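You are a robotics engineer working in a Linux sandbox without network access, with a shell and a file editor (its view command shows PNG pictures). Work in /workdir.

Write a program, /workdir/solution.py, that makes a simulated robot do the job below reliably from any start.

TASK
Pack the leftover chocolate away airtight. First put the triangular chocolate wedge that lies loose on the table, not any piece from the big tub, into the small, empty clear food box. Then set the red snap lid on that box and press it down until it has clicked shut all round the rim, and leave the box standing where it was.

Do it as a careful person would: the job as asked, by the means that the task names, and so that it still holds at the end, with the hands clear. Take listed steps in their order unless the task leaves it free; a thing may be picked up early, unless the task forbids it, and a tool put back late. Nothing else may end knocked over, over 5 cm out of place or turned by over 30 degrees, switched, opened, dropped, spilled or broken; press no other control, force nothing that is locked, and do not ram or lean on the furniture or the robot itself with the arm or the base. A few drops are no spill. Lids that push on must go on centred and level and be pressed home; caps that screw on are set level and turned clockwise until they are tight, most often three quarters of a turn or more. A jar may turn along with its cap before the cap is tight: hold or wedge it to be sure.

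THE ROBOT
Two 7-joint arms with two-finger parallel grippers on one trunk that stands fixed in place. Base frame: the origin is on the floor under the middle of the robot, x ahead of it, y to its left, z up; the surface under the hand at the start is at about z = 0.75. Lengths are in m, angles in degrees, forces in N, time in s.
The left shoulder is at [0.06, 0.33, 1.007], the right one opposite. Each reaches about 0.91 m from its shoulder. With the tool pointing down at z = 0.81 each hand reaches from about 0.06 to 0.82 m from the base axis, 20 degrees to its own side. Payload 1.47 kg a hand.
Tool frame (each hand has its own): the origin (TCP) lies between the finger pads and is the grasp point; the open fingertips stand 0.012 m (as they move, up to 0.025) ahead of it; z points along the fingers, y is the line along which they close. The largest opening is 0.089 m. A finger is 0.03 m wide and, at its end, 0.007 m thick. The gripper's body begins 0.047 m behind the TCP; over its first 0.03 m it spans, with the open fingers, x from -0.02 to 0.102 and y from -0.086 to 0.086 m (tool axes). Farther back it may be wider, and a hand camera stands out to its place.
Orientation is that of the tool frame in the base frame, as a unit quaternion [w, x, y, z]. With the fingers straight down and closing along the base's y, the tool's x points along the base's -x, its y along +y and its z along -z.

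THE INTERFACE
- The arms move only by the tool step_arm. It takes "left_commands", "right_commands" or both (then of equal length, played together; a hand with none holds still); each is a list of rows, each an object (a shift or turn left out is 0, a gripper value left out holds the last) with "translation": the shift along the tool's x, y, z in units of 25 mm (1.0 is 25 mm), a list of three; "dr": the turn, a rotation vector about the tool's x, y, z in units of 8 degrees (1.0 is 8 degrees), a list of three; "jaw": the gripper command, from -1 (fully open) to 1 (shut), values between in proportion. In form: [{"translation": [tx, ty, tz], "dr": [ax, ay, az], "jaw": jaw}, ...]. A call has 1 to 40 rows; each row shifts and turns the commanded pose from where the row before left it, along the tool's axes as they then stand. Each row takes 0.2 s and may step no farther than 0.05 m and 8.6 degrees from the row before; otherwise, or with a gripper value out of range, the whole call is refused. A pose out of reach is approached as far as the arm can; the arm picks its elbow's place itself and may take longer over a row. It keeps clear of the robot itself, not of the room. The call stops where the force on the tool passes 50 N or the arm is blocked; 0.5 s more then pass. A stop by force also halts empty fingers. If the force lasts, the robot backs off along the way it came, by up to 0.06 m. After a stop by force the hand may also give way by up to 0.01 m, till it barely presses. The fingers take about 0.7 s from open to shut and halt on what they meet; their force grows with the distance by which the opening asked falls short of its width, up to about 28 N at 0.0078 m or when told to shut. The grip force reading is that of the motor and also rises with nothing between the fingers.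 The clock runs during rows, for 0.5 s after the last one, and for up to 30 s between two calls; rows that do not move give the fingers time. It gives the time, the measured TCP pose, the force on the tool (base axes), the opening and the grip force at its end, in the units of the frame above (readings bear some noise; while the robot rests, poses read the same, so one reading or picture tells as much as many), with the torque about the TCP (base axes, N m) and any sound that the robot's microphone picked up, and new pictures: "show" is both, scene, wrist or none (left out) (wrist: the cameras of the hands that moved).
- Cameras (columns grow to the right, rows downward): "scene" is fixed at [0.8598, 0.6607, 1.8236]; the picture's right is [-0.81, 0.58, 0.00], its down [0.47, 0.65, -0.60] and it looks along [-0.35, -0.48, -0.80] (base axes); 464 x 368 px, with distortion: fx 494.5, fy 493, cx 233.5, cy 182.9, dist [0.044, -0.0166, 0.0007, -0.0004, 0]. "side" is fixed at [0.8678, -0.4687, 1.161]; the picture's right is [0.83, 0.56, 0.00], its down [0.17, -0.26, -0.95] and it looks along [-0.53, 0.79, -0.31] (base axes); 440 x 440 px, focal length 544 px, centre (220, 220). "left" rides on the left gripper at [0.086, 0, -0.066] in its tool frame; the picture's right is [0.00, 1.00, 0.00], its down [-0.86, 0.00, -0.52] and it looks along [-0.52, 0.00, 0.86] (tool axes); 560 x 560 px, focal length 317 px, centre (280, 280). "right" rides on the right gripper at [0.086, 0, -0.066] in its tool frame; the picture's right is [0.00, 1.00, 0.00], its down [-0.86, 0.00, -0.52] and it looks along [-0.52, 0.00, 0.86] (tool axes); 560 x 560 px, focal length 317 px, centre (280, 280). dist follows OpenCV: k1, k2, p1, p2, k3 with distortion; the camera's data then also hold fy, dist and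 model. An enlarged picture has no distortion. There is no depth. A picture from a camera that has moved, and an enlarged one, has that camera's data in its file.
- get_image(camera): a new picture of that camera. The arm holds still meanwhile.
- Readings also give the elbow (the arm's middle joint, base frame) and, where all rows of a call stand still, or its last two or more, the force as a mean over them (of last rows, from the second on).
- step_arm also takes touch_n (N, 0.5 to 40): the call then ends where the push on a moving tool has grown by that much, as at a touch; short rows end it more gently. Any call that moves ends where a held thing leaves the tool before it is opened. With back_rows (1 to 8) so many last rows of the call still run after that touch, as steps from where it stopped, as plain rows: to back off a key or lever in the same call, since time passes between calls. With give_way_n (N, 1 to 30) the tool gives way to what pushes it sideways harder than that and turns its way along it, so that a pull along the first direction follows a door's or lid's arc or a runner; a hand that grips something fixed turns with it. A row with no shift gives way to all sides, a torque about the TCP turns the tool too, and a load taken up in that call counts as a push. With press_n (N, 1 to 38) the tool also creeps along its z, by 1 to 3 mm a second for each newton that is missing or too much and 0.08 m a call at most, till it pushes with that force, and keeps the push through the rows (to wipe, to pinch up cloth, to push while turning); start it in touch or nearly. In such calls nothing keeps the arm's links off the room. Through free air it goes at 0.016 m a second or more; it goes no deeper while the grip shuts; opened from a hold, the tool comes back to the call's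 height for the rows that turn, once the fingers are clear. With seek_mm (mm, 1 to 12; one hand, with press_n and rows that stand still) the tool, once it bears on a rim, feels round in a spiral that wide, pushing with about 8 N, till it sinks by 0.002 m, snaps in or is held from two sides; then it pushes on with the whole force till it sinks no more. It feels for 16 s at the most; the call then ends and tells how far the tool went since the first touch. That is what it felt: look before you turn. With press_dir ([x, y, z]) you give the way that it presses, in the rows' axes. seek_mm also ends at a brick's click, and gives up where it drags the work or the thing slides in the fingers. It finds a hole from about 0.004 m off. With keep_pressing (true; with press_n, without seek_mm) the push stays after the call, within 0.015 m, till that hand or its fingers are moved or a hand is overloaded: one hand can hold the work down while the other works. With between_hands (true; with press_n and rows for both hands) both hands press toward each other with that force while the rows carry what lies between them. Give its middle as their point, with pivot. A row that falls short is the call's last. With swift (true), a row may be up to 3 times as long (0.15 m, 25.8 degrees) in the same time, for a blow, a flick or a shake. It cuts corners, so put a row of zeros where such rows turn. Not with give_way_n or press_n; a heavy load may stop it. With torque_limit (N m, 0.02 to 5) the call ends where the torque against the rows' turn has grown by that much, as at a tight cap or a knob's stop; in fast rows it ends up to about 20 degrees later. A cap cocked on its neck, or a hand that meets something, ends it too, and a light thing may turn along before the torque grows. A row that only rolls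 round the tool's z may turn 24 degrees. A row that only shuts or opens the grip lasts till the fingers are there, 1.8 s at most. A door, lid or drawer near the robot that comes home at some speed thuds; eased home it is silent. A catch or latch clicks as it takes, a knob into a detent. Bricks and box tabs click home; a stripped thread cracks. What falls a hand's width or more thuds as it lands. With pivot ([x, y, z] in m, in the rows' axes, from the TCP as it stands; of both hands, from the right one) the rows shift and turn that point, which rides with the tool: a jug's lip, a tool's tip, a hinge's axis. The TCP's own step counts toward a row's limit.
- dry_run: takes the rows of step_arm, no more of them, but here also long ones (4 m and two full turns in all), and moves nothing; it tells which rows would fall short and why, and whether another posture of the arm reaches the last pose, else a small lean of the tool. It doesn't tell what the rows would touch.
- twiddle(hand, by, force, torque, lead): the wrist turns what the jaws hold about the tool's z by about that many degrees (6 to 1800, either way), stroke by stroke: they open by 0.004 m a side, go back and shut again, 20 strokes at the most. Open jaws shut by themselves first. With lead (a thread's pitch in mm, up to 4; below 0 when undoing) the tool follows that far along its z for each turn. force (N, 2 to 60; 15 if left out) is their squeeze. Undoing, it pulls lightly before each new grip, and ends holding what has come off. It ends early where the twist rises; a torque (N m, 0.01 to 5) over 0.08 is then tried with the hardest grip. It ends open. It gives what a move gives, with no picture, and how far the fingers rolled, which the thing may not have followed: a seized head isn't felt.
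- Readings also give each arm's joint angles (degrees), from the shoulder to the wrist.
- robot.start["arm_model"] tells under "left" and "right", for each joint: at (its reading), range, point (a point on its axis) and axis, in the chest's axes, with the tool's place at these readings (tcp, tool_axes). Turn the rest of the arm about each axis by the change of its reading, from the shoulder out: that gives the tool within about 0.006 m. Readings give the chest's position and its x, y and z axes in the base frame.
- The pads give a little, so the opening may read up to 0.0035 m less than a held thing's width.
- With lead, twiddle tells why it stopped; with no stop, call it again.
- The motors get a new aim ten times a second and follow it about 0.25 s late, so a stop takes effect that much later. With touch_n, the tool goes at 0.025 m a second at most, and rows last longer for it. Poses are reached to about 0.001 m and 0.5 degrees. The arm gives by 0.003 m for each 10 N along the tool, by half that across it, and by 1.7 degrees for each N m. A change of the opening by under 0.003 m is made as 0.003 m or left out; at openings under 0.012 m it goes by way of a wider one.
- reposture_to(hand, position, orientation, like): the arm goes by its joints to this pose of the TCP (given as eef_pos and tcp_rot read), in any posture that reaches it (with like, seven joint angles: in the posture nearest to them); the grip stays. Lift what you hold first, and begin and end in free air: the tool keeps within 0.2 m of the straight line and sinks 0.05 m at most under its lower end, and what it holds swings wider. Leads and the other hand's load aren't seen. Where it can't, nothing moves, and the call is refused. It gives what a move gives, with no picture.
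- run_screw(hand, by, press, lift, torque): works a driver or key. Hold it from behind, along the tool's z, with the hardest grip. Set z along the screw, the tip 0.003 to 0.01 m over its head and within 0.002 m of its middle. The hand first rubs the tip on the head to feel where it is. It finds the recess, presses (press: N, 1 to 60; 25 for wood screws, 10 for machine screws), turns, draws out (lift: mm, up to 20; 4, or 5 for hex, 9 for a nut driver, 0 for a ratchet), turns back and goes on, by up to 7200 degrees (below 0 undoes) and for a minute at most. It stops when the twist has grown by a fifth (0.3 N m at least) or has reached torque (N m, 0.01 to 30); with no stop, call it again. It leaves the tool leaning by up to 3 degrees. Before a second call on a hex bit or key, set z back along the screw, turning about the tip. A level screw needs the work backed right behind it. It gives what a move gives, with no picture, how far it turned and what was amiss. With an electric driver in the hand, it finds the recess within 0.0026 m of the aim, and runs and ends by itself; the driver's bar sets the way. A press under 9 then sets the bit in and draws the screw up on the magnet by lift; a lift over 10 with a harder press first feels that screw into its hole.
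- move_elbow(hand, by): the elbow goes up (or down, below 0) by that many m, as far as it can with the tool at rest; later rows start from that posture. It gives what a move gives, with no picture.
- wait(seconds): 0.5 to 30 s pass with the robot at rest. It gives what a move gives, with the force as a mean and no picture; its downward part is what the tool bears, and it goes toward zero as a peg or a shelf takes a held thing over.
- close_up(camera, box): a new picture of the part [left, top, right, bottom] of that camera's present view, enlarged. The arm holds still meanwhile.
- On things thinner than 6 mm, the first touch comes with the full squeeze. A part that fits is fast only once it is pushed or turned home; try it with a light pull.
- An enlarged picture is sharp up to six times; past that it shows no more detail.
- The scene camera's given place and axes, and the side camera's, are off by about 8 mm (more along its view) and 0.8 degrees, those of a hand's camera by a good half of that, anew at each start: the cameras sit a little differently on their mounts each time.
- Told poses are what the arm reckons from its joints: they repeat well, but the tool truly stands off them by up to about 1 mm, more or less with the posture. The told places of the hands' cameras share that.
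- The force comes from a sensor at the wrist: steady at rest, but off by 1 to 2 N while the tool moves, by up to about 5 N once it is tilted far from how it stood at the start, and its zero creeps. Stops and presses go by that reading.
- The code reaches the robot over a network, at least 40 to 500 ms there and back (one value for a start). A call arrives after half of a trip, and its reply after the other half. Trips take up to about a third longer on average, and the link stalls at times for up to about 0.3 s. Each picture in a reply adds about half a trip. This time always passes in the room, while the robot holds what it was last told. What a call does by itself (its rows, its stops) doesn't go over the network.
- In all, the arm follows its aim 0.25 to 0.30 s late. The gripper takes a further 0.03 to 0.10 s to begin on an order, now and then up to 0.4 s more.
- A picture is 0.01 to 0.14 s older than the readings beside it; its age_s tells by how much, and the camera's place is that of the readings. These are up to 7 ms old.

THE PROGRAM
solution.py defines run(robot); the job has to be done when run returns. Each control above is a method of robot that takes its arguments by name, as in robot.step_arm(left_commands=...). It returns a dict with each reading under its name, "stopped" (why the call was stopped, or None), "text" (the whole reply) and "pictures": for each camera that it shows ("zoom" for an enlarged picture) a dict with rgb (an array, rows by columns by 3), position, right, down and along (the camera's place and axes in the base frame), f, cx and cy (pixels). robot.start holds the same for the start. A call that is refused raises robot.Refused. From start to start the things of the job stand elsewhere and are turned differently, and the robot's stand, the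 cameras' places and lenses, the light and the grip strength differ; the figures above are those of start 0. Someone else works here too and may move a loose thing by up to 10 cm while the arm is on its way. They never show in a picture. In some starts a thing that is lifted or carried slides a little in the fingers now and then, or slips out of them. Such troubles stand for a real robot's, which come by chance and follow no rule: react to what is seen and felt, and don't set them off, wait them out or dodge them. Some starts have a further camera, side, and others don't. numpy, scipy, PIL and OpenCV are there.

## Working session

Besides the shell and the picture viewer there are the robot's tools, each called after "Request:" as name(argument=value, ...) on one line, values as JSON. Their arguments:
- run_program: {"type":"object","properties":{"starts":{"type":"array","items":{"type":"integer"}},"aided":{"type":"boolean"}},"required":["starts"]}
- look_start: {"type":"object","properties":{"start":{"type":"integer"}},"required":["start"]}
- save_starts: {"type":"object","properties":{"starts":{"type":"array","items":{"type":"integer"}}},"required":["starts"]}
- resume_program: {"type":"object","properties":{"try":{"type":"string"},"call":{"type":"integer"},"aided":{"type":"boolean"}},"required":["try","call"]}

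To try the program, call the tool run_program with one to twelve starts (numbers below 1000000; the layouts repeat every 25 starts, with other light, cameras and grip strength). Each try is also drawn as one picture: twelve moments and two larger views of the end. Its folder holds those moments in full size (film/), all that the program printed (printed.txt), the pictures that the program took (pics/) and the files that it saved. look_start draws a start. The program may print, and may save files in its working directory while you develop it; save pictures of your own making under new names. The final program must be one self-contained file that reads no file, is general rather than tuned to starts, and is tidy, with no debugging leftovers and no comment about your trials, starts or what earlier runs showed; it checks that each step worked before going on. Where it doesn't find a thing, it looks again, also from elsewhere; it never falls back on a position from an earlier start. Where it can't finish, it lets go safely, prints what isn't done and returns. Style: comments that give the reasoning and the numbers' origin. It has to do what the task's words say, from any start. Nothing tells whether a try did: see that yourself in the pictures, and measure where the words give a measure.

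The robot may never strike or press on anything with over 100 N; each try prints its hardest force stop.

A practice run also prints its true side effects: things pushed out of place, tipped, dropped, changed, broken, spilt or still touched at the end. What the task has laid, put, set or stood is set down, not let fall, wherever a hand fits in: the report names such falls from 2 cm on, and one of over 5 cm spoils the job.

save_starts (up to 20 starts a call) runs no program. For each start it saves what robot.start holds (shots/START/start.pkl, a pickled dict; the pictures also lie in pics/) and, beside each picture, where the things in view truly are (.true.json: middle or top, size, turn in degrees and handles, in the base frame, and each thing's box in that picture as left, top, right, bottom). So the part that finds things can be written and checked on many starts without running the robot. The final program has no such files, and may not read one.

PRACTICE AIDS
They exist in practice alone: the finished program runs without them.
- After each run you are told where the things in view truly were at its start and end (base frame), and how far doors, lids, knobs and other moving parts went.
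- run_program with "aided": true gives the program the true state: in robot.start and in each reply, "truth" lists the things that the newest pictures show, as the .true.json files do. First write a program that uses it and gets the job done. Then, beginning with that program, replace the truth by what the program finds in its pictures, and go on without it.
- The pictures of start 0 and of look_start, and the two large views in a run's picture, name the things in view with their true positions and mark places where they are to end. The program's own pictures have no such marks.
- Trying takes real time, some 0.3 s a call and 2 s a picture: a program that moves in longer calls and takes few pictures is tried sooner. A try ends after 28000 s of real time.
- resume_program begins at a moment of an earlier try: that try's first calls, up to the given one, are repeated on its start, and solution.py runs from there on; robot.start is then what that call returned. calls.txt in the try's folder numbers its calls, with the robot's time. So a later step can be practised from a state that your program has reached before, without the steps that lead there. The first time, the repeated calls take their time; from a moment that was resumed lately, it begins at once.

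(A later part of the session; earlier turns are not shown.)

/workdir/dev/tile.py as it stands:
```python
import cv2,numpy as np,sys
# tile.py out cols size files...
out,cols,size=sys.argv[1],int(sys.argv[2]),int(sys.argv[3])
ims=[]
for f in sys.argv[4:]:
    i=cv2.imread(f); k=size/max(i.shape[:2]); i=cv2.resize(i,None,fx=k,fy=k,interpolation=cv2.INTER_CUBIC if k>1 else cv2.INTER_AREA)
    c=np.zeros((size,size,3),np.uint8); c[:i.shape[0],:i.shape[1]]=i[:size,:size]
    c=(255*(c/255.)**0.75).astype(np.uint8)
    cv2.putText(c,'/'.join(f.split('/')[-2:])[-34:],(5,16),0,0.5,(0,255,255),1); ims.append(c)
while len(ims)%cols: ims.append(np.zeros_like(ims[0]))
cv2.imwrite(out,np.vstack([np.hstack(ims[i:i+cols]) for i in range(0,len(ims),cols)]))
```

Request:
run_program(starts=[0,1,3,4,5,6,8,9], aided=true)

```text
start 0: the program ran to its end; ended at 196 s after 97 calls; force stops 0; side effects: none; picture: runs/030_start0/film.png
truly, at the start (base frame, m): chocolate wedge middle [0.698, 0.156, 0.761], turned 20.0 degrees; food box middle [0.519, 0.143, 0.78], turned -170.0 degrees; lid middle [0.6, -0.023, 0.768], turned -90.0 degrees
truly, at the end (base frame, m): chocolate wedge middle [0.529, 0.147, 0.765], turned 85.0 degrees; food box middle [0.522, 0.142, 0.78], turned -170.0 degrees
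truly, parts that move: cartridge lever slides from 0 (shut) to 34 (open) mm: 34 at the start, 34 to 34 on the way, 34 at the end; gas knob turns from 0 (shut) to 170 (open) degrees: 0 at the start, 0 to 0 on the way, 0 at the end; cartridge cover turns from 0 (shut) to 100 (open) degrees: -0 at the start, -0 to -0 on the way, -0 at the end
Done.
end t=195.6 pictures 20

start 1: the program ran to its end; ended at 216 s after 97 calls; force stops 0; side effects: none; picture: runs/030_start1/film.png
truly, at the start (base frame, m): chocolate wedge middle [0.627, 0.454, 0.761], turned -30.0 degrees; food box middle [0.594, 0.235, 0.78], turned 159.0 degrees; lid middle [0.6, -0.104, 0.768], turned -90.0 degrees
truly, at the end (base frame, m): chocolate wedge middle [0.609, 0.239, 0.765], turned 53.0 degrees; food box middle [0.598, 0.235, 0.78], turned 159.0 degrees; lid middle [0.598, 0.235, 0.809], turned -21.0 degrees
truly, parts that move: gas knob turns from 0 (shut) to 170 (open) degrees: 0 at the start, 0 to 0 on the way, 0 at the end; cartridge lever slides from 0 (shut) to 34 (open) mm: 34 at the start, 34 to 34 on the way, 34 at the end; cartridge cover turns from 0 (shut) to 100 (open) degrees: -0 at the start, -0 to -0 on the way, -0 at the end
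Done.
end t=216.3 pictures 20

start 3: the program ran to its end; ended at 993 s after 415 calls; force stops 0; side effects: none; picture: runs/030_start3/film.png
truly, at the start (base frame, m): chocolate wedge middle [0.715, 0.282, 0.761], turned 116.0 degrees; food box middle [0.707, -0.056, 0.78], turned -82.0 degrees; lid middle [0.544, -0.2, 0.768], turned -90.0 degrees
truly, at the end (base frame, m): chocolate wedge middle [0.696, -0.044, 0.765], turned 162.0 degrees; food box middle [0.707, -0.056, 0.78], turned -82.0 degrees
truly, parts that move: cartridge lever slides from 0 (shut) to 34 (open) mm: 34 at the start, 34 to 34 on the way, 34 at the end; gas knob turns from 0 (shut) to 170 (open) degrees: 0 at the start, 0 to 0 on the way, 0 at the end; cartridge cover turns from 0 (shut) to 100 (open) degrees: -0 at the start, -0 to -0 on the way, -0 at the end
  SETBACK t=133.5 after v16 the lid slipped out of the fingers
  SETBACK t=134.6 after v16 no hand can bring the lid to the box
  SETBACK t=191.6 after v24 the lid is nowhere to be seen
  SETBACK t=244.8 after v32 the lid is nowhere to be seen
  SETBACK t=298.5 after v40 the lid is nowhere to be seen
  SETBACK t=352.9 after v48 the lid is nowhere to be seen
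  SETBACK t=406.2 after v56 the lid is nowhere to be seen
  SETBACK t=460.3 after v64 the lid is nowhere to be seen
  SETBACK t=512.3 after v72 the lid is nowhere to be seen
  SETBACK t=564.6 after v80 the lid is nowhere to be seen
  SETBACK t=617.2 after v88 the lid is nowhere to be seen
  SETBACK t=669.4 after v96 the lid is nowhere to be seen
  SETBACK t=721.5 after v104 the lid is nowhere to be seen
  SETBACK t=774.6 after v112 the lid is nowhere to be seen
  SETBACK t=827.5 after v120 the lid is nowhere to be seen
  SETBACK t=880.7 after v128 the lid is nowhere to be seen
  SETBACK t=934.6 after v136 the lid is nowhere to be seen
  SETBACK t=988.5 after v144 the lid is nowhere to be seen
Not done.
end t=993.4 pictures 144

start 4: the program ran to its end; ended at 908 s after 593 calls; force stops 0; side effects: food box was pushed out of place; picture: runs/030_start4/film.png
truly, at the start (base frame, m): chocolate wedge middle [0.661, 0.259, 0.761], turned 143.0 degrees; food box middle [0.517, 0.192, 0.78], turned -81.0 degrees; lid middle [0.6, -0.086, 0.768], turned -90.0 degrees
truly, at the end (base frame, m): chocolate wedge middle [0.56, 0.185, 0.765], turned 172.0 degrees; food box middle [0.567, 0.177, 0.78], turned -81.0 degrees
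  SETBACK t=103.8 after v13 the lid slipped out of the fingers
Not done.
end t=908.3 pictures 83

start 5: the program ran to its end; ended at 179 s after 97 calls; force stops 0; side effects: none; picture: runs/030_start5/film.png
truly, at the start (base frame, m): chocolate wedge middle [0.697, 0.175, 0.761], turned 101.0 degrees; food box middle [0.516, 0.154, 0.78], turned -151.0 degrees; lid middle [0.6, -0.037, 0.768], turned -90.0 degrees
truly, at the end (base frame, m): chocolate wedge middle [0.526, 0.161, 0.765], turned 103.0 degrees; food box middle [0.519, 0.153, 0.78], turned -151.0 degrees
Done.
end t=178.5 pictures 20

start 6: the program ran to its end; ended at 955 s after 410 calls; force stops 0; side effects: none; picture: runs/030_start6/film.png
truly, at the start (base frame, m): chocolate wedge middle [0.665, 0.241, 0.761], turned 172.0 degrees; food box middle [0.553, 0.087, 0.78], turned 171.0 degrees; lid middle [0.55, -0.174, 0.768], turned -90.0 degrees
truly, at the end (base frame, m): chocolate wedge middle [0.541, 0.08, 0.765], turned -125.0 degrees; food box middle [0.553, 0.087, 0.78], turned 171.0 degrees
truly, parts that move: kitchen scale tare button slides from 0 (shut) to 2 (open) mm: -0 at the start, -0 to -0 on the way, -0 at the end; cartridge lever slides from 0 (shut) to 34 (open) mm: 34 at the start, 34 to 34 on the way, 34 at the end; gas knob turns from 0 (shut) to 170 (open) degrees: 0 at the start, 0 to 0 on the way, 0 at the end
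  SETBACK t=134.1 after v16 the lid slipped out of the fingers
  SETBACK t=170.5 after v20 the lid slipped out of the fingers
  SETBACK t=171.8 after v20 no hand can bring the lid to the box
  SETBACK t=223.4 after v28 the box is nowhere to be seen
  SETBACK t=275.8 after v36 the box is nowhere to be seen
  SETBACK t=327.1 after v44 the box is nowhere to be seen
  SETBACK t=380.0 after v52 the box is nowhere to be seen
  SETBACK t=431.2 after v60 the box is nowhere to be seen
  SETBACK t=484.4 after v68 the box is nowhere to be seen
  SETBACK t=535.3 after v76 the box is nowhere to be seen
  SETBACK t=586.1 after v84 the box is nowhere to be seen
  SETBACK t=636.8 after v92 the box is nowhere to be seen
  SETBACK t=687.7 after v100 the box is nowhere to be seen
  SETBACK t=739.9 after v108 the box is nowhere to be seen
  SETBACK t=792.5 after v116 the box is nowhere to be seen
  SETBACK t=844.9 after v124 the box is nowhere to be seen
  SETBACK t=895.4 after v132 the box is nowhere to be seen
  SETBACK t=949.4 after v140 the box is nowhere to be seen
Not done.
end t=954.4 pictures 140

start 8: the program ran to its end; ended at 201 s after 100 calls; force stops 0; side effects: none; picture: runs/030_start8/film.png
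truly, at the start (base frame, m): chocolate wedge middle [0.525, 0.477, 0.761], turned -11.0 degrees; food box middle [0.734, 0.251, 0.78], turned -82.0 degrees; lid middle [0.65, -0.098, 0.768], turned -90.0 degrees
truly, at the end (base frame, m): chocolate wedge middle [0.744, 0.245, 0.765], turned -8.0 degrees; food box middle [0.736, 0.251, 0.78], turned -82.0 degrees
Done.
end t=200.6 pictures 20

start 9: the program ran to its end; ended at 1046 s after 617 calls; force stops 0; side effects: none; picture: runs/030_start9/film.png
truly, at the start (base frame, m): chocolate wedge middle [0.541, 0.339, 0.761], turned -146.0 degrees; food box middle [0.609, 0.161, 0.78], turned -89.0 degrees; lid middle [0.65, -0.159, 0.768], turned -90.0 degrees
truly, at the end (base frame, m): chocolate wedge middle [0.65, 0.152, 0.765], turned 170.0 degrees; food box middle [0.656, 0.144, 0.78], turned -85.0 degrees
Not done.
end t=1046.3 pictures 87
```

```bash
cd /workdir && grep -E "press|heard|feel|locate lid s|look_past lid|aim" runs/030_start9/log.txt | sed -n 5,36p | cut -c1-150; echo; grep -c heard runs/030_start{4,9}/log.txt;  for s in 3 4 6; do grep -B5 -A1 "slipped" runs/030_start$s/log.txt | grep -E " mv|SETB"| cut -c1-150; done; cd runs;  python ../dev/tile.py ../view/a.png 3 500 030_start3/o18.jpg 030_start6/o21.jpg 030_start6/o22.jpg
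```

```text
  feel True t=74.5 z 0.7786 short 3.2 F [-0.7, -0.2, 0.7] w 0.0576
 v14 locate lid seen 1.00 sup 1.00 col 1.00 at [ 0.6512 -0.1587  0.7511] yaw 89.9 tilt 0.5 err [1.1 0.1 1.4] -0.1 truetilt 0
  feel False t=114.6 z 0.8446 short 0.2 F [0.5, 0.2, -0.6] w 0.0275
  feel False t=117.7 z 0.8055 short 0.2 F [0.1, 0.1, -0.8] w 0.0275
  feel True t=122.0 z 0.7982 short 2.9 F [0.2, 0.1, -0.2] w 0.0275
 v17 look_past lid seen 0.54 sup 0.92 col 1.00 at [0.646  0.1631 0.8307] yaw 90.9 tilt 12.2 err [ 1.2  1.  -1.4] -0.1 truetilt 12 
 v17 aim box seen 0.35 sup 1.00 col 1.00 at [0.6103 0.1616 0.75  ] yaw 90.9 tilt 0.0 err [1.3 0.6 0.5] -0.1 truetilt 0 
  feel False t=138.7 z 0.8538 short 0.4 F [0.6, 0.1, -1.2] w 0.0122
  feel False t=140.7 z 0.8478 short 0.4 F [1.2, 0.2, -1.1] w 0.0122
  feel False t=142.1 z 0.8472 short -0.2 F [0.4, -0.1, -0.9] w 0.0122
  feel False t=144.3 z 0.8455 short -0.9 F [0.6, 0.1, -1.1] w 0.0122
  feel False t=147.6 z 0.8405 short 1.1 F [0.1, -0.2, 1.2] w 0.0122
 v18 look_past lid seen 0.54 sup 0.92 col 0.97 at [0.6121 0.1601 0.7916] yaw 91.2 tilt 0.3 err [ 1.   0.2 -1.1] -0.8 truetilt 0 
   heard t=152.2 snap
 v19 locate lid seen 0.92 sup 1.00 col 1.00 at [0.6146 0.1602 0.793 ] yaw 91.5 tilt 0.5 err [1.5 0.1 0.3] -0.5 truetilt 0
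press t=156.8 right 0 18
  feel False t=168.9 z 0.8759 short 0.3 F [-0.6, 0.3, 0.1] w 0.0
  feel False t=171.7 z 0.8461 short -0.5 F [-0.4, 0.1, 0.1] w 0.0
  feel True t=175.7 z 0.8396 short 4.0 F [-0.6, -0.2, 0.6] w 0.0
press t=179.8 left 0.045 14
  feel False t=185.1 z 0.8741 short -0.5 F [-0.5, -0.2, -0.1] w 0.0
  feel False t=187.8 z 0.8457 short 0.1 F [-0.6, -0.2, 0.2] w 0.0
  feel True t=192.1 z 0.8395 short 4.9 F [-0.2, -0.2, 0.1] w 0.0
press t=196.2 left -0.045 14
  feel False t=201.7 z 0.8740 short -0.3 F [-0.4, 0.0, -0.3] w 0.0
  feel False t=204.4 z 0.8456 short 0.3 F [-0.3, -0.1, 0.2] w 0.0
  feel True t=208.2 z 0.8396 short 5.3 F [-0.3, -0.4, 0.9] w 0.0
 v23 locate lid seen 1.00 sup 1.00 col 1.00 at [0.6155 0.1588 0.7927] yaw 91.8 tilt 0.2 err [ 0.5 -0.2 -0. ] -0.2 truetilt 0
press t=215.9 left 0 18
  feel False t=220.4 z 0.8761 short 0.8 F [-0.1, 0.0, -0.2] w 0.0
  feel False t=223.1 z 0.8463 short 0.0 F [-0.4, -0.3, -0.2] w 0.0
  feel True t=227.3 z 0.8395 short 4.2 F [-0.7, -0.4, 0.4] w 0.0

runs/030_start4/log.txt:1
runs/030_start9/log.txt:1
     mv 3 d [ 0.1 -0.1 -0.1] off [ 0.1 -0.5  2.6] [ 0.   -0.11  0.01] STOP at [ 0.5005 -0.1987  0.7978] w 0.0275 t 123.2
     mv 10 d [0.1 0.  0.4] off [0.1 0.  0.4] [-0.  0.  0.]  at [ 0.5006 -0.1987  0.7982] w 0.0119 t 126.3
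     mv 11 d [-0.4  0.3 75.8] off [-0.3  0.3 -0.1] [-0.16  0.32 -0.  ]  at [ 0.5002 -0.1984  0.874 ] w 0.0119 t 129.1
  SETBACK t=133.5 after v16 the lid slipped out of the fingers
     mv 2 d [-0.3 -0.4  5.1] off [-0.3 -0.4 -0.2] [-0. -0. -0.]  at [ 0.7172 -0.0538  0.8798] w 0.0003 t 134.6
     mv 4 d [ 0.1 -0.4  0. ] off [0.1 0.2 3. ] [0.07 0.09 0.08] STOP at [ 0.5584 -0.0868  0.7986] w 0.0281 t 96.1
     mv 10 d [-0.5  0.8  0.2] off [-0.5  0.8  0.2] [ 0. -0.  0.]  at [ 0.5579 -0.086   0.7988] w 0.012 t 99.4
     mv 11 d [ 0.2 -0.1 74.3] off [-0.3  0.7 -0.9] [-0.  0.  0.]  at [ 0.5581 -0.0861  0.8731] w 0.012 t 102.3
  SETBACK t=103.8 after v13 the lid slipped out of the fingers
     mv 2 d [-0.1  0.5  6.5] off [-0.1  0.5 -0.3] [ 0.16  0.   -0.  ]  at [ 0.5524 -0.0291  0.8797] w 0.0 t 104.8
     mv 3 d [0. 0. 0.] off [ 0.  -0.1  2.6] [-0.01  0.02  0.11] STOP at [ 0.5079 -0.1743  0.798 ] w 0.0276 t 126.1
     mv 10 d [0.  0.1 0.3] off [0.  0.1 0.3] [ 0.   -0.16 -0.08]  at [ 0.5079 -0.1742  0.7983] w 0.0121 t 129.6
     mv 11 d [ 0.3  0.3 75.4] off [ 0.1  0.4 -0. ] [ 0.   -0.   -0.08]  at [ 0.5082 -0.1739  0.8737] w 0.0121 t 132.5
  SETBACK t=134.1 after v16 the lid slipped out of the fingers
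     mv 2 d [0.1 0.7 5. ] off [ 0.1  0.7 -0.6] [ 0.09 -0.07  0.  ]  at [ 0.5136 -0.1177  0.8794] w 0.0 t 135.3
     mv 11 d [ 0.6  0.7 76. ] off [0.7 0.7 0.4] [-0.01  0.16 -0.07]  at [ 0.516  -0.14    0.8741] w 0.0121 t 161.7
     mv 20 d [ 39.6 240.1  -1.3] off [ 0.2  1.  -0.8] [-0.13  0.06  0.23]  at [0.5556 0.1001 0.8728] w 0.0121 t 166.4
     mv 5 d [ -9.2 -62.4   1.8] off [ 0.3  0.5 -0.4] [-0.22  0.29  0.04]  at [0.5464 0.0377 0.8746] w 0.0121 t 168.5
  SETBACK t=170.5 after v20 the lid slipped out of the fingers
     mv 3 d [-0.4 -0.7 19.9] off [-0.4 -0.7  0.1] [ 0.11 -0.01  0.  ]  at [0.5462 0.0373 0.8801] w 0.0 t 171.8
```

View /workdir/view/a.png

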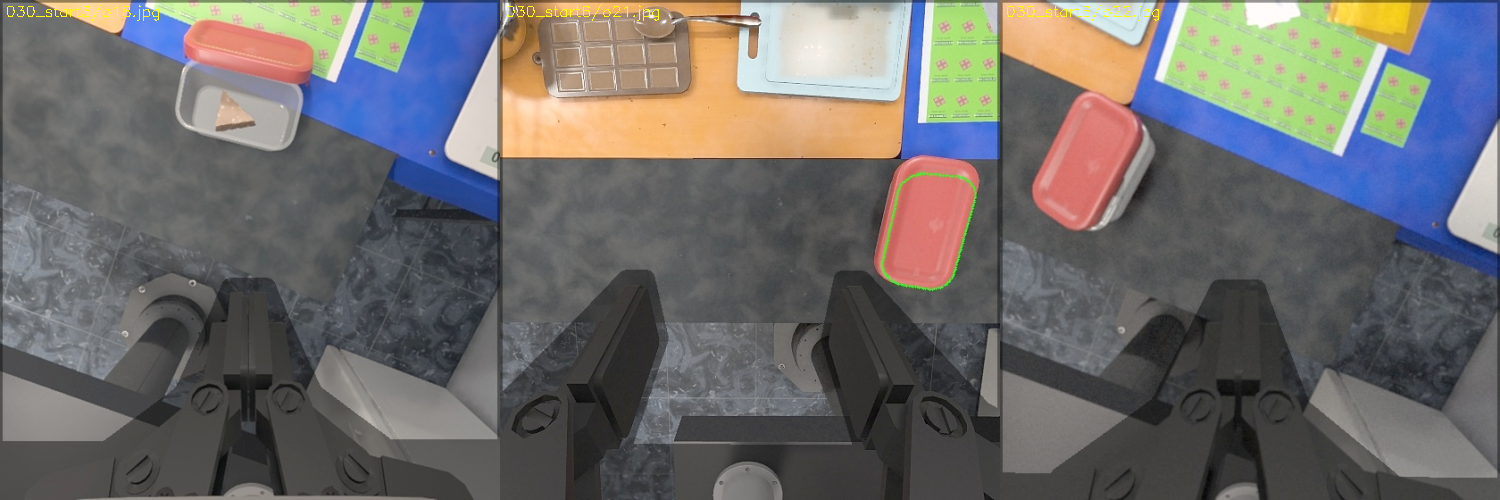

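```bash
cd /workdir && wc -l src/* dev/* 2>/dev/null; cat dev/build.sh; cat src/1_base.py
```

```text
   249 src/1_base.py
   242 src/2_sight.py
   201 src/3_hand.py
   143 src/4_plan.py
   332 src/5_job.py
     4 dev/build.sh
    17 dev/col.py
    17 dev/crop.py
   108 dev/debug.py
    29 dev/e1.py
     8 dev/e10.py
    23 dev/e11.py
     6 dev/e12.py
    20 dev/e13.py
    20 dev/e14.py
    19 dev/e15.py
    14 dev/e16.py
     7 dev/e17.py
    19 dev/e18.py
    20 dev/e2.py
    23 dev/e3.py
    30 dev/e4.py
    44 dev/e5.py
    22 dev/e6.py
    13 dev/e7.py
    11 dev/e8.py
    16 dev/e9.py
    12 dev/fm.py
    11 dev/ld.py
   147 dev/lib.py
     1 dev/m12.npy
     2 dev/mk.sh
    10 dev/mont.py
    18 dev/mont2.py
    72 dev/shape.py
    58 dev/shape2.py
    15 dev/shape3.py
     6 dev/st.py
     8 dev/summ.py
    12 dev/t1.py
    11 dev/tile.py
    21 dev/tp.py
    26 dev/tv.py
    32 dev/wfit.py
  2119 total
#!/bin/bash
# build.sh [0|1]: with the development wrapper (quiet / verbose); no argument: the final program
cd /workdir; cat src/[1-5]_*.py > solution.py
if [ -n "$1" ]; then echo "VERBOSE = $1" >> solution.py; cat dev/debug.py >> solution.py; fi
"""Put the loose chocolate wedge into the small clear box, then snap the red lid shut on it.

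The three things are found by fitting their outlines to pictures from the hand cameras.  The lid's
skirt has only half a millimetre of play on the box, while a hand camera sits several millimetres
off its told place, so each hand first calibrates its camera on a thing of known shape.  Every step
is checked by sight or touch; one that did not work is begun again from a fresh look.

Poses are 4 x 4 matrices in the base frame; lengths are in m, angles in degrees, forces in N.
"""
import itertools
from collections import namedtuple

import cv2
import numpy as np
from numpy.linalg import inv, norm
from scipy.ndimage import gaussian_filter1d
from scipy.spatial.transform import Rotation


class Setback(Exception):
    """A step did not go as planned and has to be begun again."""


class Slip(Setback):
    """A thing has left the fingers, at about this pose."""

    def __init__(self, thing, pose):
        super().__init__(f"the {thing.name} slipped out of the fingers")
        self.thing, self.pose = thing, pose


# ---------------------------------------------------------------------------------------- geometry

def frame(position, axes):
    pose = np.eye(4)
    pose[:3, :3], pose[:3, 3] = axes, position
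    return pose


def shift(x=0.0, y=0.0, z=0.0):
    return frame([x, y, z], np.eye(3))


def turn(x=0.0, y=0.0, z=0.0):
    return frame([0, 0, 0], Rotation.from_rotvec([x, y, z], degrees=True).as_matrix())


def nudge(six):
    """The pose for a small shift and rotation vector."""
    return shift(*six[:3]) @ turn(*six[3:])


def carried(pose, points):
    return np.asarray(points) @ pose[:3, :3].T + pose[:3, 3]


def turn_of(pose):
    return Rotation.from_matrix(pose[:3, :3]).as_rotvec(degrees=True)


def bearing(vector):
    return np.degrees(np.arctan2(vector[1], vector[0]))


def slant(pose):
    """How far the pose's z axis is off the upward vertical."""
    return np.degrees(np.arccos(np.clip(pose[2, 2], -1, 1)))


def apart(a, b):
    """The level distance between two poses."""
    return norm(a[:2, 3] - b[:2, 3])


def rounded_loop(length, width, radius, z):
    """Points round a rectangle with round corners; length and width are half sizes."""
    angles = np.radians([corner + step for corner in range(0, 360, 90) for step in np.linspace(0, 90, 13)])
    signs = np.repeat([(1, 1), (-1, 1), (-1, -1), (1, -1)], 13, axis=0)
    points = signs * [length - radius, width - radius] + radius * np.c_[np.cos(angles), np.sin(angles)]
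    return np.c_[points, np.full(len(points), z)]


def block(xs, ys, zs):
    return np.array(list(itertools.product(xs, ys, zs)))


# --------------------------------------------------------------------------------------- the robot

TABLE = 0.75                          # height of the table top, from the robot's description
DOWN = np.diag([-1.0, 1, -1, 1])      # the tool with its fingers straight down
FULL_OPENING = 0.089
# The hand camera in the tool frame, as described: its columns are the picture's right, down and view.
CAMERA = shift(0.086, 0, -0.066) @ turn(y=-31.2) @ turn(z=90)
# Things are framed 8 degrees above the picture's middle, where the fingers do not hide them.
GAZE = 23.0
# Standard deviations (shift, rotation) of a hand camera's true place: as mounted, after calibration,
# and from one arm posture to the next.
MOUNTED = np.array([0.005, 0.005, 0.010, 0.5, 0.5, 0.5])
CALIBRATED = np.array([0.0002, 0.0002, 0.0003, 0.03, 0.03, 0.03])
POSTURE = np.array([0.0003, 0.0003, 0.0003, 0.05, 0.05, 0.05])


def fingertip(opening):
    """How far the fingertips stand ahead of the TCP: they swing on an arc (gauged on the table top)."""
    return np.interp(opening, [0, 0.015, 0.03, 0.05, 0.07, 0.089],
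                     [0.0243, 0.0253, 0.0252, 0.0230, 0.0187, 0.0123])


def finger_corners(opening):
    """The fingers as convex parts in the tool frame: 0.03 wide, and thickening from tip to knuckle."""
    tip, inner = fingertip(opening), opening / 2
    levels = [block((-0.016, 0.016), (inner, inner + thick), [tip - back])
              for back, thick in ((0, 0.008), (0.02, 0.012), (0.047, 0.018), (0.062, 0.034))]
    return [np.vstack(pair) * [1, side, 1] for side in (1, -1) for pair in zip(levels, levels[1:])]


# -------------------------------------------------------------------------------------- the things
# Each thing's frame has its origin in the middle of its footprint.  The sizes were measured by fitting
# these very shapes to enlarged pictures taken from several sides and distances.

RIM = 0.061                           # height of the box
RIM_SIZE = (0.0810, 0.0451, 0.0263)   # half length, half width and corner radius of its rim
LID_SIZE = (0.0847, 0.0489, 0.0301)   # the same of the lid
SKIRT_FOOT = 0.010                    # the lid stands on a tab at each end; its skirt begins this high
LID_TOP = 0.027                       # top of the lid's raised border
PANEL = 0.0233                        # top of the sunken panel within the border
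WEDGE_CORNERS = np.array([(-0.0137, 0.0363), (-0.0184, -0.0302), (0.0323, -0.0062)])   # its lower face
WEDGE_TAPER = 0.91                    # the upper face is this much smaller
WEDGE_THICKNESS = 0.023


def band(size, low, high, top):
    """An upright band with a shoulder of 1.4 mm at its top, as both the rim and the lid have."""
    return np.vstack([rounded_loop(*size, low), rounded_loop(*size, high),
                      rounded_loop(*(np.array(size) - 0.0014), top)])


def between(value, low, high, soft):
    return np.clip(np.minimum(value - low, high - value) / soft + 0.5, 0, 1)


def tints(rgb):
    """Red over green and green over blue, as shares of the brightness."""
    total = rgb.sum(-1) + 10
    return (rgb[..., 0] - rgb[..., 1]) / total, (rgb[..., 1] - rgb[..., 2]) / total


def falling(profiles):
    """How fast a level falls, per pixel, along profiles that are sampled every half pixel."""
    return -2 * gaussian_filter1d(profiles, 1.5, axis=1, order=1)


class Thing:
    """What the eye needs to know of a thing.

    parts: its convex parts.  level: a measure of colour that falls at its outline.  colour: how well
    a colour suits it, from 0 to 1.  rests, yaws, tile: the poses tried in a search, and the patch
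    over which its silhouette keeps its shape.  roughness: how closely its edge follows the model."""
    rests, yaws, tile, roughness = [np.eye(4)], range(0, 180, 4), 0.3, 0.00025

    def step(self, fall):
        """How strong an edge is, given the fall of the level across it."""
        return fall[..., 0]

    def edge(self, profiles):
        return self.step(falling(self.level(profiles)))

    def suits(self, near, deep):
        """Whether the colours 2.5 and 9 mm within the outline are right."""
        return self.colour(deep)


class Box(Thing):
    """Clear plastic: its 5 mm wide rim shows as a whitish band on any dark or coloured ground."""
    name, size, top = "box", RIM_SIZE, RIM
    parts = [band(RIM_SIZE, 0.0576, 0.0596, RIM)]

    def level(self, rgb):
        return rgb.min(-1, keepdims=True)

    def colour(self, rgb):
        red, yellow = tints(rgb)
        return between(red, -0.2, 0.16, 0.06) * between(yellow, -0.35, 0.14, 0.06)

    def suits(self, near, deep):
        return self.colour(near) * (near.min(-1) > 1.03 * deep.min(-1))


class Lid(Thing):
    """Pure red: green and blue are equally low, unlike in the orange table top."""
    name, size, top = "lid", LID_SIZE, LID_TOP
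    parts = [band(LID_SIZE, 0.0104, 0.0248, LID_TOP)] + [
        block((end * 0.082, end * 0.0846), (-0.025, 0.025), (0, 0.02)) for end in (1, -1)]

    def level(self, rgb):
        return rgb[..., :1] - rgb[..., 1:2] - np.abs(rgb[..., 1:2] - rgb[..., 2:])

    def colour(self, rgb):
        red, yellow = tints(rgb)
        return between(red, 0.16, 1, 0.08) * between(yellow, -0.06, 0.09, 0.04)


def wedge_sides():
    """For each flank of the wedge: its outward normal, its distance from the middle, the far corner."""
    for i in range(3):
        first, second, far = np.roll(WEDGE_CORNERS, -i, axis=0)
        along = (second - first) / norm(second - first)
        outward = np.array([along[1], -along[0]])
        yield outward, first @ outward, far


class Wedge(Thing):
    """Tan on its faces and brown on its broken flanks, which are uneven by a millimetre."""
    name, top = "wedge", WEDGE_THICKNESS
    parts = [np.r_[np.c_[WEDGE_CORNERS, np.zeros(3)], np.c_[WEDGE_TAPER * WEDGE_CORNERS, np.full(3, top)]]]
    # It lies on a face; after a fall it may lie on the other face or stand on a flank.
    rests = [np.eye(4), shift(z=WEDGE_THICKNESS) @ turn(x=180)] + [
        shift(z=distance) @ turn(y=90) @ turn(z=-bearing(outward)) @ shift(z=-WEDGE_THICKNESS / 2)
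        for outward, distance, _ in wedge_sides()]
    yaws, tile, roughness = range(0, 360, 8), 0.06, 0.0008

    def level(self, rgb):
        """Hue counts for more than brightness, which differs between its own faces."""
        return np.stack([300 * tint for tint in tints(rgb)] + [5 * np.sqrt(rgb.sum(-1))], axis=-1)

    def step(self, fall):
        """The ground may be lighter or darker, so any step in colour counts."""
        return norm(fall, axis=-1)

    def edge(self, profiles):
        tan = self.colour(profiles)
        return super().edge(profiles) * np.roll(tan, 4, axis=1) * (2.5 - 1.8 * np.roll(tan, -4, axis=1))

    def colour(self, rgb):
        red, yellow = tints(rgb)
        return between(red, 0.04, 0.24, 0.04) * between(yellow, 0.02, 0.15, 0.04)


BOX, LID, WEDGE = Box(), Lid(), Wedge()


def gap_to(thing, pose, points):
    """The least level distance of those points that are low enough to meet the box or the lid."""
    local = carried(inv(pose), points)
    length, width, radius = thing.size
    beyond = np.abs(local[local[:, 2] < thing.top + 0.004, :2]) - [length - radius, width - radius]
    return np.min(norm(np.maximum(beyond, 0), axis=1) - radius, initial=1.0)
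```

```bash
cd /workdir && cat src/2_sight.py
```

```text
# ------------------------------------------------------------------------------------------ seeing

# How far a fit may take a thing from its first guess (standard deviations along and about its axes).
STANDING = np.array([0.02, 0.02, 0.0001, 0.01, 0.01, 10])
FREE = np.array([0.02, 0.02, 0.01, 5, 5, 10])

Sighting = namedtuple("Sighting", "pose seen support colour mount")


class Eye:
    """What is known of one hand's camera: its offset from the told place, and its colour cast."""

    def __init__(self):
        self.mount, self.doubt, self.gain = np.eye(4), MOUNTED, None

    def balanced(self, rgb):
        """The picture in true colours; the nearly grey parts of the first picture give the cast."""
        rgb = rgb.astype(np.float32)
        if self.gain is None:
            pixels = rgb.reshape(-1, 3)
            brightest = pixels.max(1)
            grey = pixels[(np.ptp(pixels, axis=1) < 0.35 * brightest) & (brightest > 20) & (brightest < 240)]
            cast = np.median(grey / grey.mean(1, keepdims=True), axis=0) if len(grey) else np.ones(3)
            self.gain = (1 / cast).astype(np.float32)
        return rgb * self.gain


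class View:
    """One picture from a hand's camera, with a mask of what the hand itself does not hide."""

    def __init__(self, eye, picture, tool, opening):
        self.eye, self.rgb = eye, eye.balanced(picture["rgb"])
        axes = Rotation.from_matrix(np.c_[picture["right"], picture["down"], picture["along"]])
        self.told = frame(picture["position"], axes.as_matrix())
        self.focal, self.centre = picture["f"], np.array([picture["cx"], picture["cy"]]) - 0.5
        self.free = np.zeros(self.rgb.shape[:2], np.uint8)
        self.free[3:-3, 3:-3] = 1
        body = block((-0.02, 0.04), (-0.086, 0.086), (-0.047, -0.06))
        self.hide(finger_corners(opening) + [body], tool, 0.002 + eye.doubt[0])

    @property
    def camera(self):
        return self.told @ self.eye.mount

    def pixels(self, local):
        """Where points in the camera's frame show."""
        return self.centre + self.focal * local[..., :2] / np.maximum(local[..., 2:], 0.005)

    def project(self, points):
        return self.pixels(carried(inv(self.camera), points))

    def hide(self, parts, pose, margin):
        """Mask convex parts that are in the way; the margin is sized for things 0.1 m from the lens."""
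        for part in parts:
            hull = cv2.convexHull(np.round(self.project(carried(pose, part))).astype(np.int32))
            cv2.fillConvexPoly(self.free, hull, 0)
            cv2.polylines(self.free, [hull], True, 0, int(2 * margin * self.focal / 0.1) + 1)

    def sample(self, pixels):
        """The colours at a table of pixels, and which of them are in free view."""
        where = pixels.astype(np.float32)
        return (cv2.remap(self.rgb, where, None, cv2.INTER_LINEAR, borderMode=cv2.BORDER_REPLICATE),
                cv2.remap(self.free, where, None, cv2.INTER_NEAREST) > 0)


def outline(parts, flatten, spacing):
    """Evenly spaced points on the silhouette of some convex parts under the projection `flatten`,
    with the silhouette's outward normals."""
    hulls, points, normals = [], [], []
    for part in parts:
        flat = flatten(part)
        order = cv2.convexHull(flat.astype(np.float32), returnPoints=False).ravel()
        corners, ring = flat[order], part[np.r_[order, order[0]]]
        sides = np.roll(corners, -1, axis=0) - corners
        outward = sides[:, ::-1] * [1, -1] / np.maximum(norm(sides, axis=1, keepdims=True), 1e-12)
        run = np.r_[0, np.cumsum(norm(np.diff(ring, axis=0), axis=1))]
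        marks = np.arange(spacing / 2, run[-1], spacing)
        points.append(np.column_stack([np.interp(marks, run, column) for column in ring.T]))
        normals.append(outward[np.searchsorted(run, marks) - 1])
        hulls.append((outward, (outward * corners).sum(1)))
    for i, j in itertools.permutations(range(len(hulls)), 2):
        uncovered = (flatten(points[i]) @ hulls[j][0].T > hulls[j][1]).any(1)
        points[i], normals[i] = points[i][uncovered], normals[i][uncovered]
    return np.vstack(points), np.vstack(normals)


def match_edges(view, thing, relative, reach, least=2.5):
    """Seek the thing's edge across its expected outline, `reach` m but `least` pixels to either side.

    Gives, for the outline's points in free view: the point, its normal, the pixel of the best edge,
    whether there is an edge at all; and the share of the outline that is in view."""
    points, normals = outline(thing.parts, lambda part: view.pixels(carried(relative, part)), 0.003)
    local = carried(relative, points)
    pixels, scale = view.pixels(local), view.focal / np.maximum(local[:, 2], 0.02)
    limits = np.maximum(reach * scale, least)
    steps = np.arange(-np.ceil(limits.max()) - 3, np.ceil(limits.max()) + 3.1, 0.5)
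    lines = pixels[:, None] + steps[:, None] * normals[:, None]
    # Three parallel profiles even out the grain.
    samples = [view.sample(lines + side * normals[:, None, ::-1] * [1, -1]) for side in (-1.5, 0, 1.5)]
    strength, free = thing.edge(sum(colours for colours, _ in samples) / 3), samples[1][1]
    # Of two like edges the nearer is the likelier.
    nearness = np.maximum(1 - (steps / limits[:, None]) ** 2, 0) ** 0.5
    best = np.clip(np.argmax(strength * nearness * free, axis=1), 1, len(steps) - 2)
    before, peak, after = (strength[np.arange(len(best)), best + k] for k in (-1, 0, 1))
    vertex = np.clip((before - after) / np.minimum(before - 2 * peak + after, -1e-6), -2, 2) / 4
    found = pixels + (steps[best] + vertex)[:, None] * normals
    real = (peak > 2) & (peak > 0.9 * np.maximum(before, after)) & (np.abs(steps[best]) < limits)
    seen = free[:, len(steps) // 2]
    return points[seen], normals[seen], found[seen], real[seen], seen.mean()


def fit(views, thing, guess, freedom, reach=0.005):
    """Move the thing from `guess` till its outline lies on the edges in all views (of one camera).

    Gauss-Newton on the thing's pose, the camera's mount and a small error of each arm posture, each
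    held by its own standard deviation.  The search narrows from `reach` to a millimetre, and edges
    that do not agree with the rest lose their weight."""
    eye = views[0].eye
    # The wedge is too small and too rough to tell anything about the mount.
    spread = np.concatenate([freedom, CALIBRATED if thing is WEDGE else eye.doubt] + [POSTURE] * len(views))
    state = np.zeros(len(spread))

    def relative(i):
        camera = views[i].camera @ nudge(state[6:12] + state[12 + 6 * i:18 + 6 * i])
        return inv(camera) @ guess @ nudge(state[:6])

    def misses(i, points, normals, found):
        """How far (m) each point lies outside its edge, and the direction in which that grows."""
        local = carried(relative(i), points)
        miss = ((views[i].pixels(local) - found) * normals).sum(1) * local[:, 2] / views[i].focal
        return miss, np.c_[normals, -(normals * local[:, :2]).sum(1) / local[:, 2]], local

    for span in np.r_[reach, np.geomspace(reach, 4 * thing.roughness, 5)]:
        matches = [match_edges(view, thing, relative(i), span) for i, view in enumerate(views)]
        for _ in range(3):
            stiffness, pull = np.diag(spread ** -2.0), -state / spread ** 2
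            for i, (points, normals, found, real, _) in enumerate(matches):
                miss, way, local = misses(i, points, normals, found)
                own_way = way @ relative(i)[:3, :3]
                slope = np.zeros((len(miss), len(state)))
                slope[:, :6] = np.c_[own_way, np.radians(np.cross(points, own_way))]
                slope[:, 6:12] = slope[:, 12 + 6 * i:18 + 6 * i] = -np.c_[way, np.radians(np.cross(local, way))]
                weight = real / ((span / 3) ** 2 + miss ** 2)
                stiffness += slope.T @ (slope * weight[:, None])
                pull -= slope.T @ (weight * miss)
            state += np.linalg.solve(stiffness, pull)

    seen, support, colour = [], [], []
    for i, view in enumerate(views):
        # Sought widely enough that a random pattern would seldom offer an edge just in the right place.
        points, normals, found, real, share = match_edges(view, thing, relative(i), 0.004, 5)
        miss, _, local = misses(i, points, normals, found)
        pixel = local[:, 2] / view.focal
        close = np.abs(miss) < np.maximum(2.5 * thing.roughness, pixel)
        inward = np.multiply.outer([0.0025, 0.009], normals / pixel[:, None])
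        seen.append(share)
        support.append((real & close).mean() if share else 0)
        colour.append(thing.suits(*view.sample(view.pixels(local) - inward)[0]).mean() if share else 0)
    return Sighting(guess @ nudge(state[:6]), min(seen), min(support), min(colour),
                    eye.mount @ nudge(state[6:12]))


def convincing(sighting, seen=0.6):
    """Enough of the outline is in view, most of that lies on edges, and the colour within is right."""
    return sighting.seen >= seen and sighting.support >= 0.65 and sighting.colour >= 0.6


def candidates(view, thing, rests, floor, middle, radius):
    """The likeliest places for a thing that rests at height `floor`, within `radius` of `middle`.

    The picture is laid onto the level of the thing's top, where the thing has its true size.  There
    its silhouette is slid, in all turns, over maps of the edges of each direction and of its colour.
    The silhouette changes with the line of sight, so it is worked out anew for each tile."""
    cell, border, level, lens = 0.002, 55, floor + thing.top, view.camera[:3, 3]
    count = int(radius / cell)
    ticks = np.arange(-count - border, count + border + 1) * cell
    xs, ys = np.meshgrid(middle[0] + ticks, middle[1] + ticks, indexing="ij")
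    fine = view.project(np.dstack([cv2.resize(grid, None, fx=2, fy=2) for grid in (xs, ys)]
                                  + [np.full((2 * len(ticks),) * 2, level)]))
    colours, free = view.sample(fine)
    colours = cv2.resize(colours, xs.shape, interpolation=cv2.INTER_AREA)
    free = cv2.erode(free[::2, ::2].astype(np.uint8), np.ones((3, 3))) > 0
    levels = thing.level(colours)
    fall_x, fall_y = (-cv2.Sobel(levels, cv2.CV_32F, *order).reshape(levels.shape) / 8 for order in ((0, 1), (1, 0)))
    maps = []
    for angle in np.radians(np.arange(0, 360, 15)):
        across = thing.step(fall_x * np.cos(angle) + fall_y * np.sin(angle))
        lengthwise = norm(fall_y * np.cos(angle) - fall_x * np.sin(angle), axis=-1)
        edge = np.maximum(across - 2 * lengthwise, 0)
        edge = edge / (edge + 4)
        maps.append(np.where(free, (edge + cv2.dilate(edge, np.ones((3, 3)))) / 2, 0.2).astype(np.float32))
    coloured = thing.colour(colours) * free
    maps.append(np.where(free, coloured, 0.3).astype(np.float32))

    best, side = [], int(thing.tile / cell)
    starts = range(border, len(ticks) - border, side)
    for i, j in itertools.product(starts, starts):
        rows, columns = (min(side, len(ticks) - border - start) for start in (i, j))
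        if coloured[i:i + rows, j:j + columns].sum() * cell ** 2 < 0.0001:
            continue
        centre = np.array([xs[i + rows // 2, 0], ys[0, j + columns // 2]])
        for rest, yaw in itertools.product(rests, thing.yaws):
            pose = shift(*centre, floor) @ turn(z=yaw) @ rest

            def flatten(part):
                rays = carried(pose, part) - lens
                return (lens[:2] + rays[:, :2] * (level - lens[2]) / rays[:, 2:] - centre) / cell

            points, normals = outline(thing.parts, flatten, 0.006)
            marks = flatten(points)
            if np.abs(marks).max() >= border - 1:
                continue
            kinds = np.round(bearing(normals.T) / 15).astype(int) % 24

            def mean_over(offsets, layers):
                return sum(maps[layer][i + a:i + a + rows, j + b:j + b + columns]
                           for (a, b), layer in zip(np.round(offsets).astype(int), layers)) / len(offsets)

            inside = (marks[::3] + marks.mean(0)) / 2
            score = mean_over(marks, kinds) * mean_over(inside, itertools.repeat(-1))
            a, b = np.unravel_index(score.argmax(), score.shape)
            best.append((score[a, b], shift(xs[i + a, 0] - centre[0], ys[0, j + b] - centre[1]) @ pose))
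    chosen = []
    for _, pose in sorted(best, key=lambda entry: -entry[0]):
        if all(apart(pose, other) > 0.02 or norm(turn_of(inv(other) @ pose)) > 25 for other in chosen):
            chosen.append(pose)
            if len(chosen) == 3 + 2 * len(rests):
                break
    return chosen


def locate(view, thing, middle, radius, floor=TABLE, fallen=False, seen=0.6):
    """The best convincing sighting of the thing within `radius` of `middle`, or None."""
    rests = thing.rests if fallen else thing.rests[:1]
    # A lid that has one tab off the table, or leans on something, is not level.
    freedom = FREE if thing is LID else STANDING
    # Until the camera is calibrated, things may look a few per cent too large or too small.
    sightings = [fit([view], thing, guess, freedom, 0.005 + view.eye.doubt[2] / 2)
                 for guess in candidates(view, thing, rests, floor, middle, radius)]
    return max((s for s in sightings if convincing(s, seen)), key=lambda s: s.support * s.seen ** 0.5, default=None)
```

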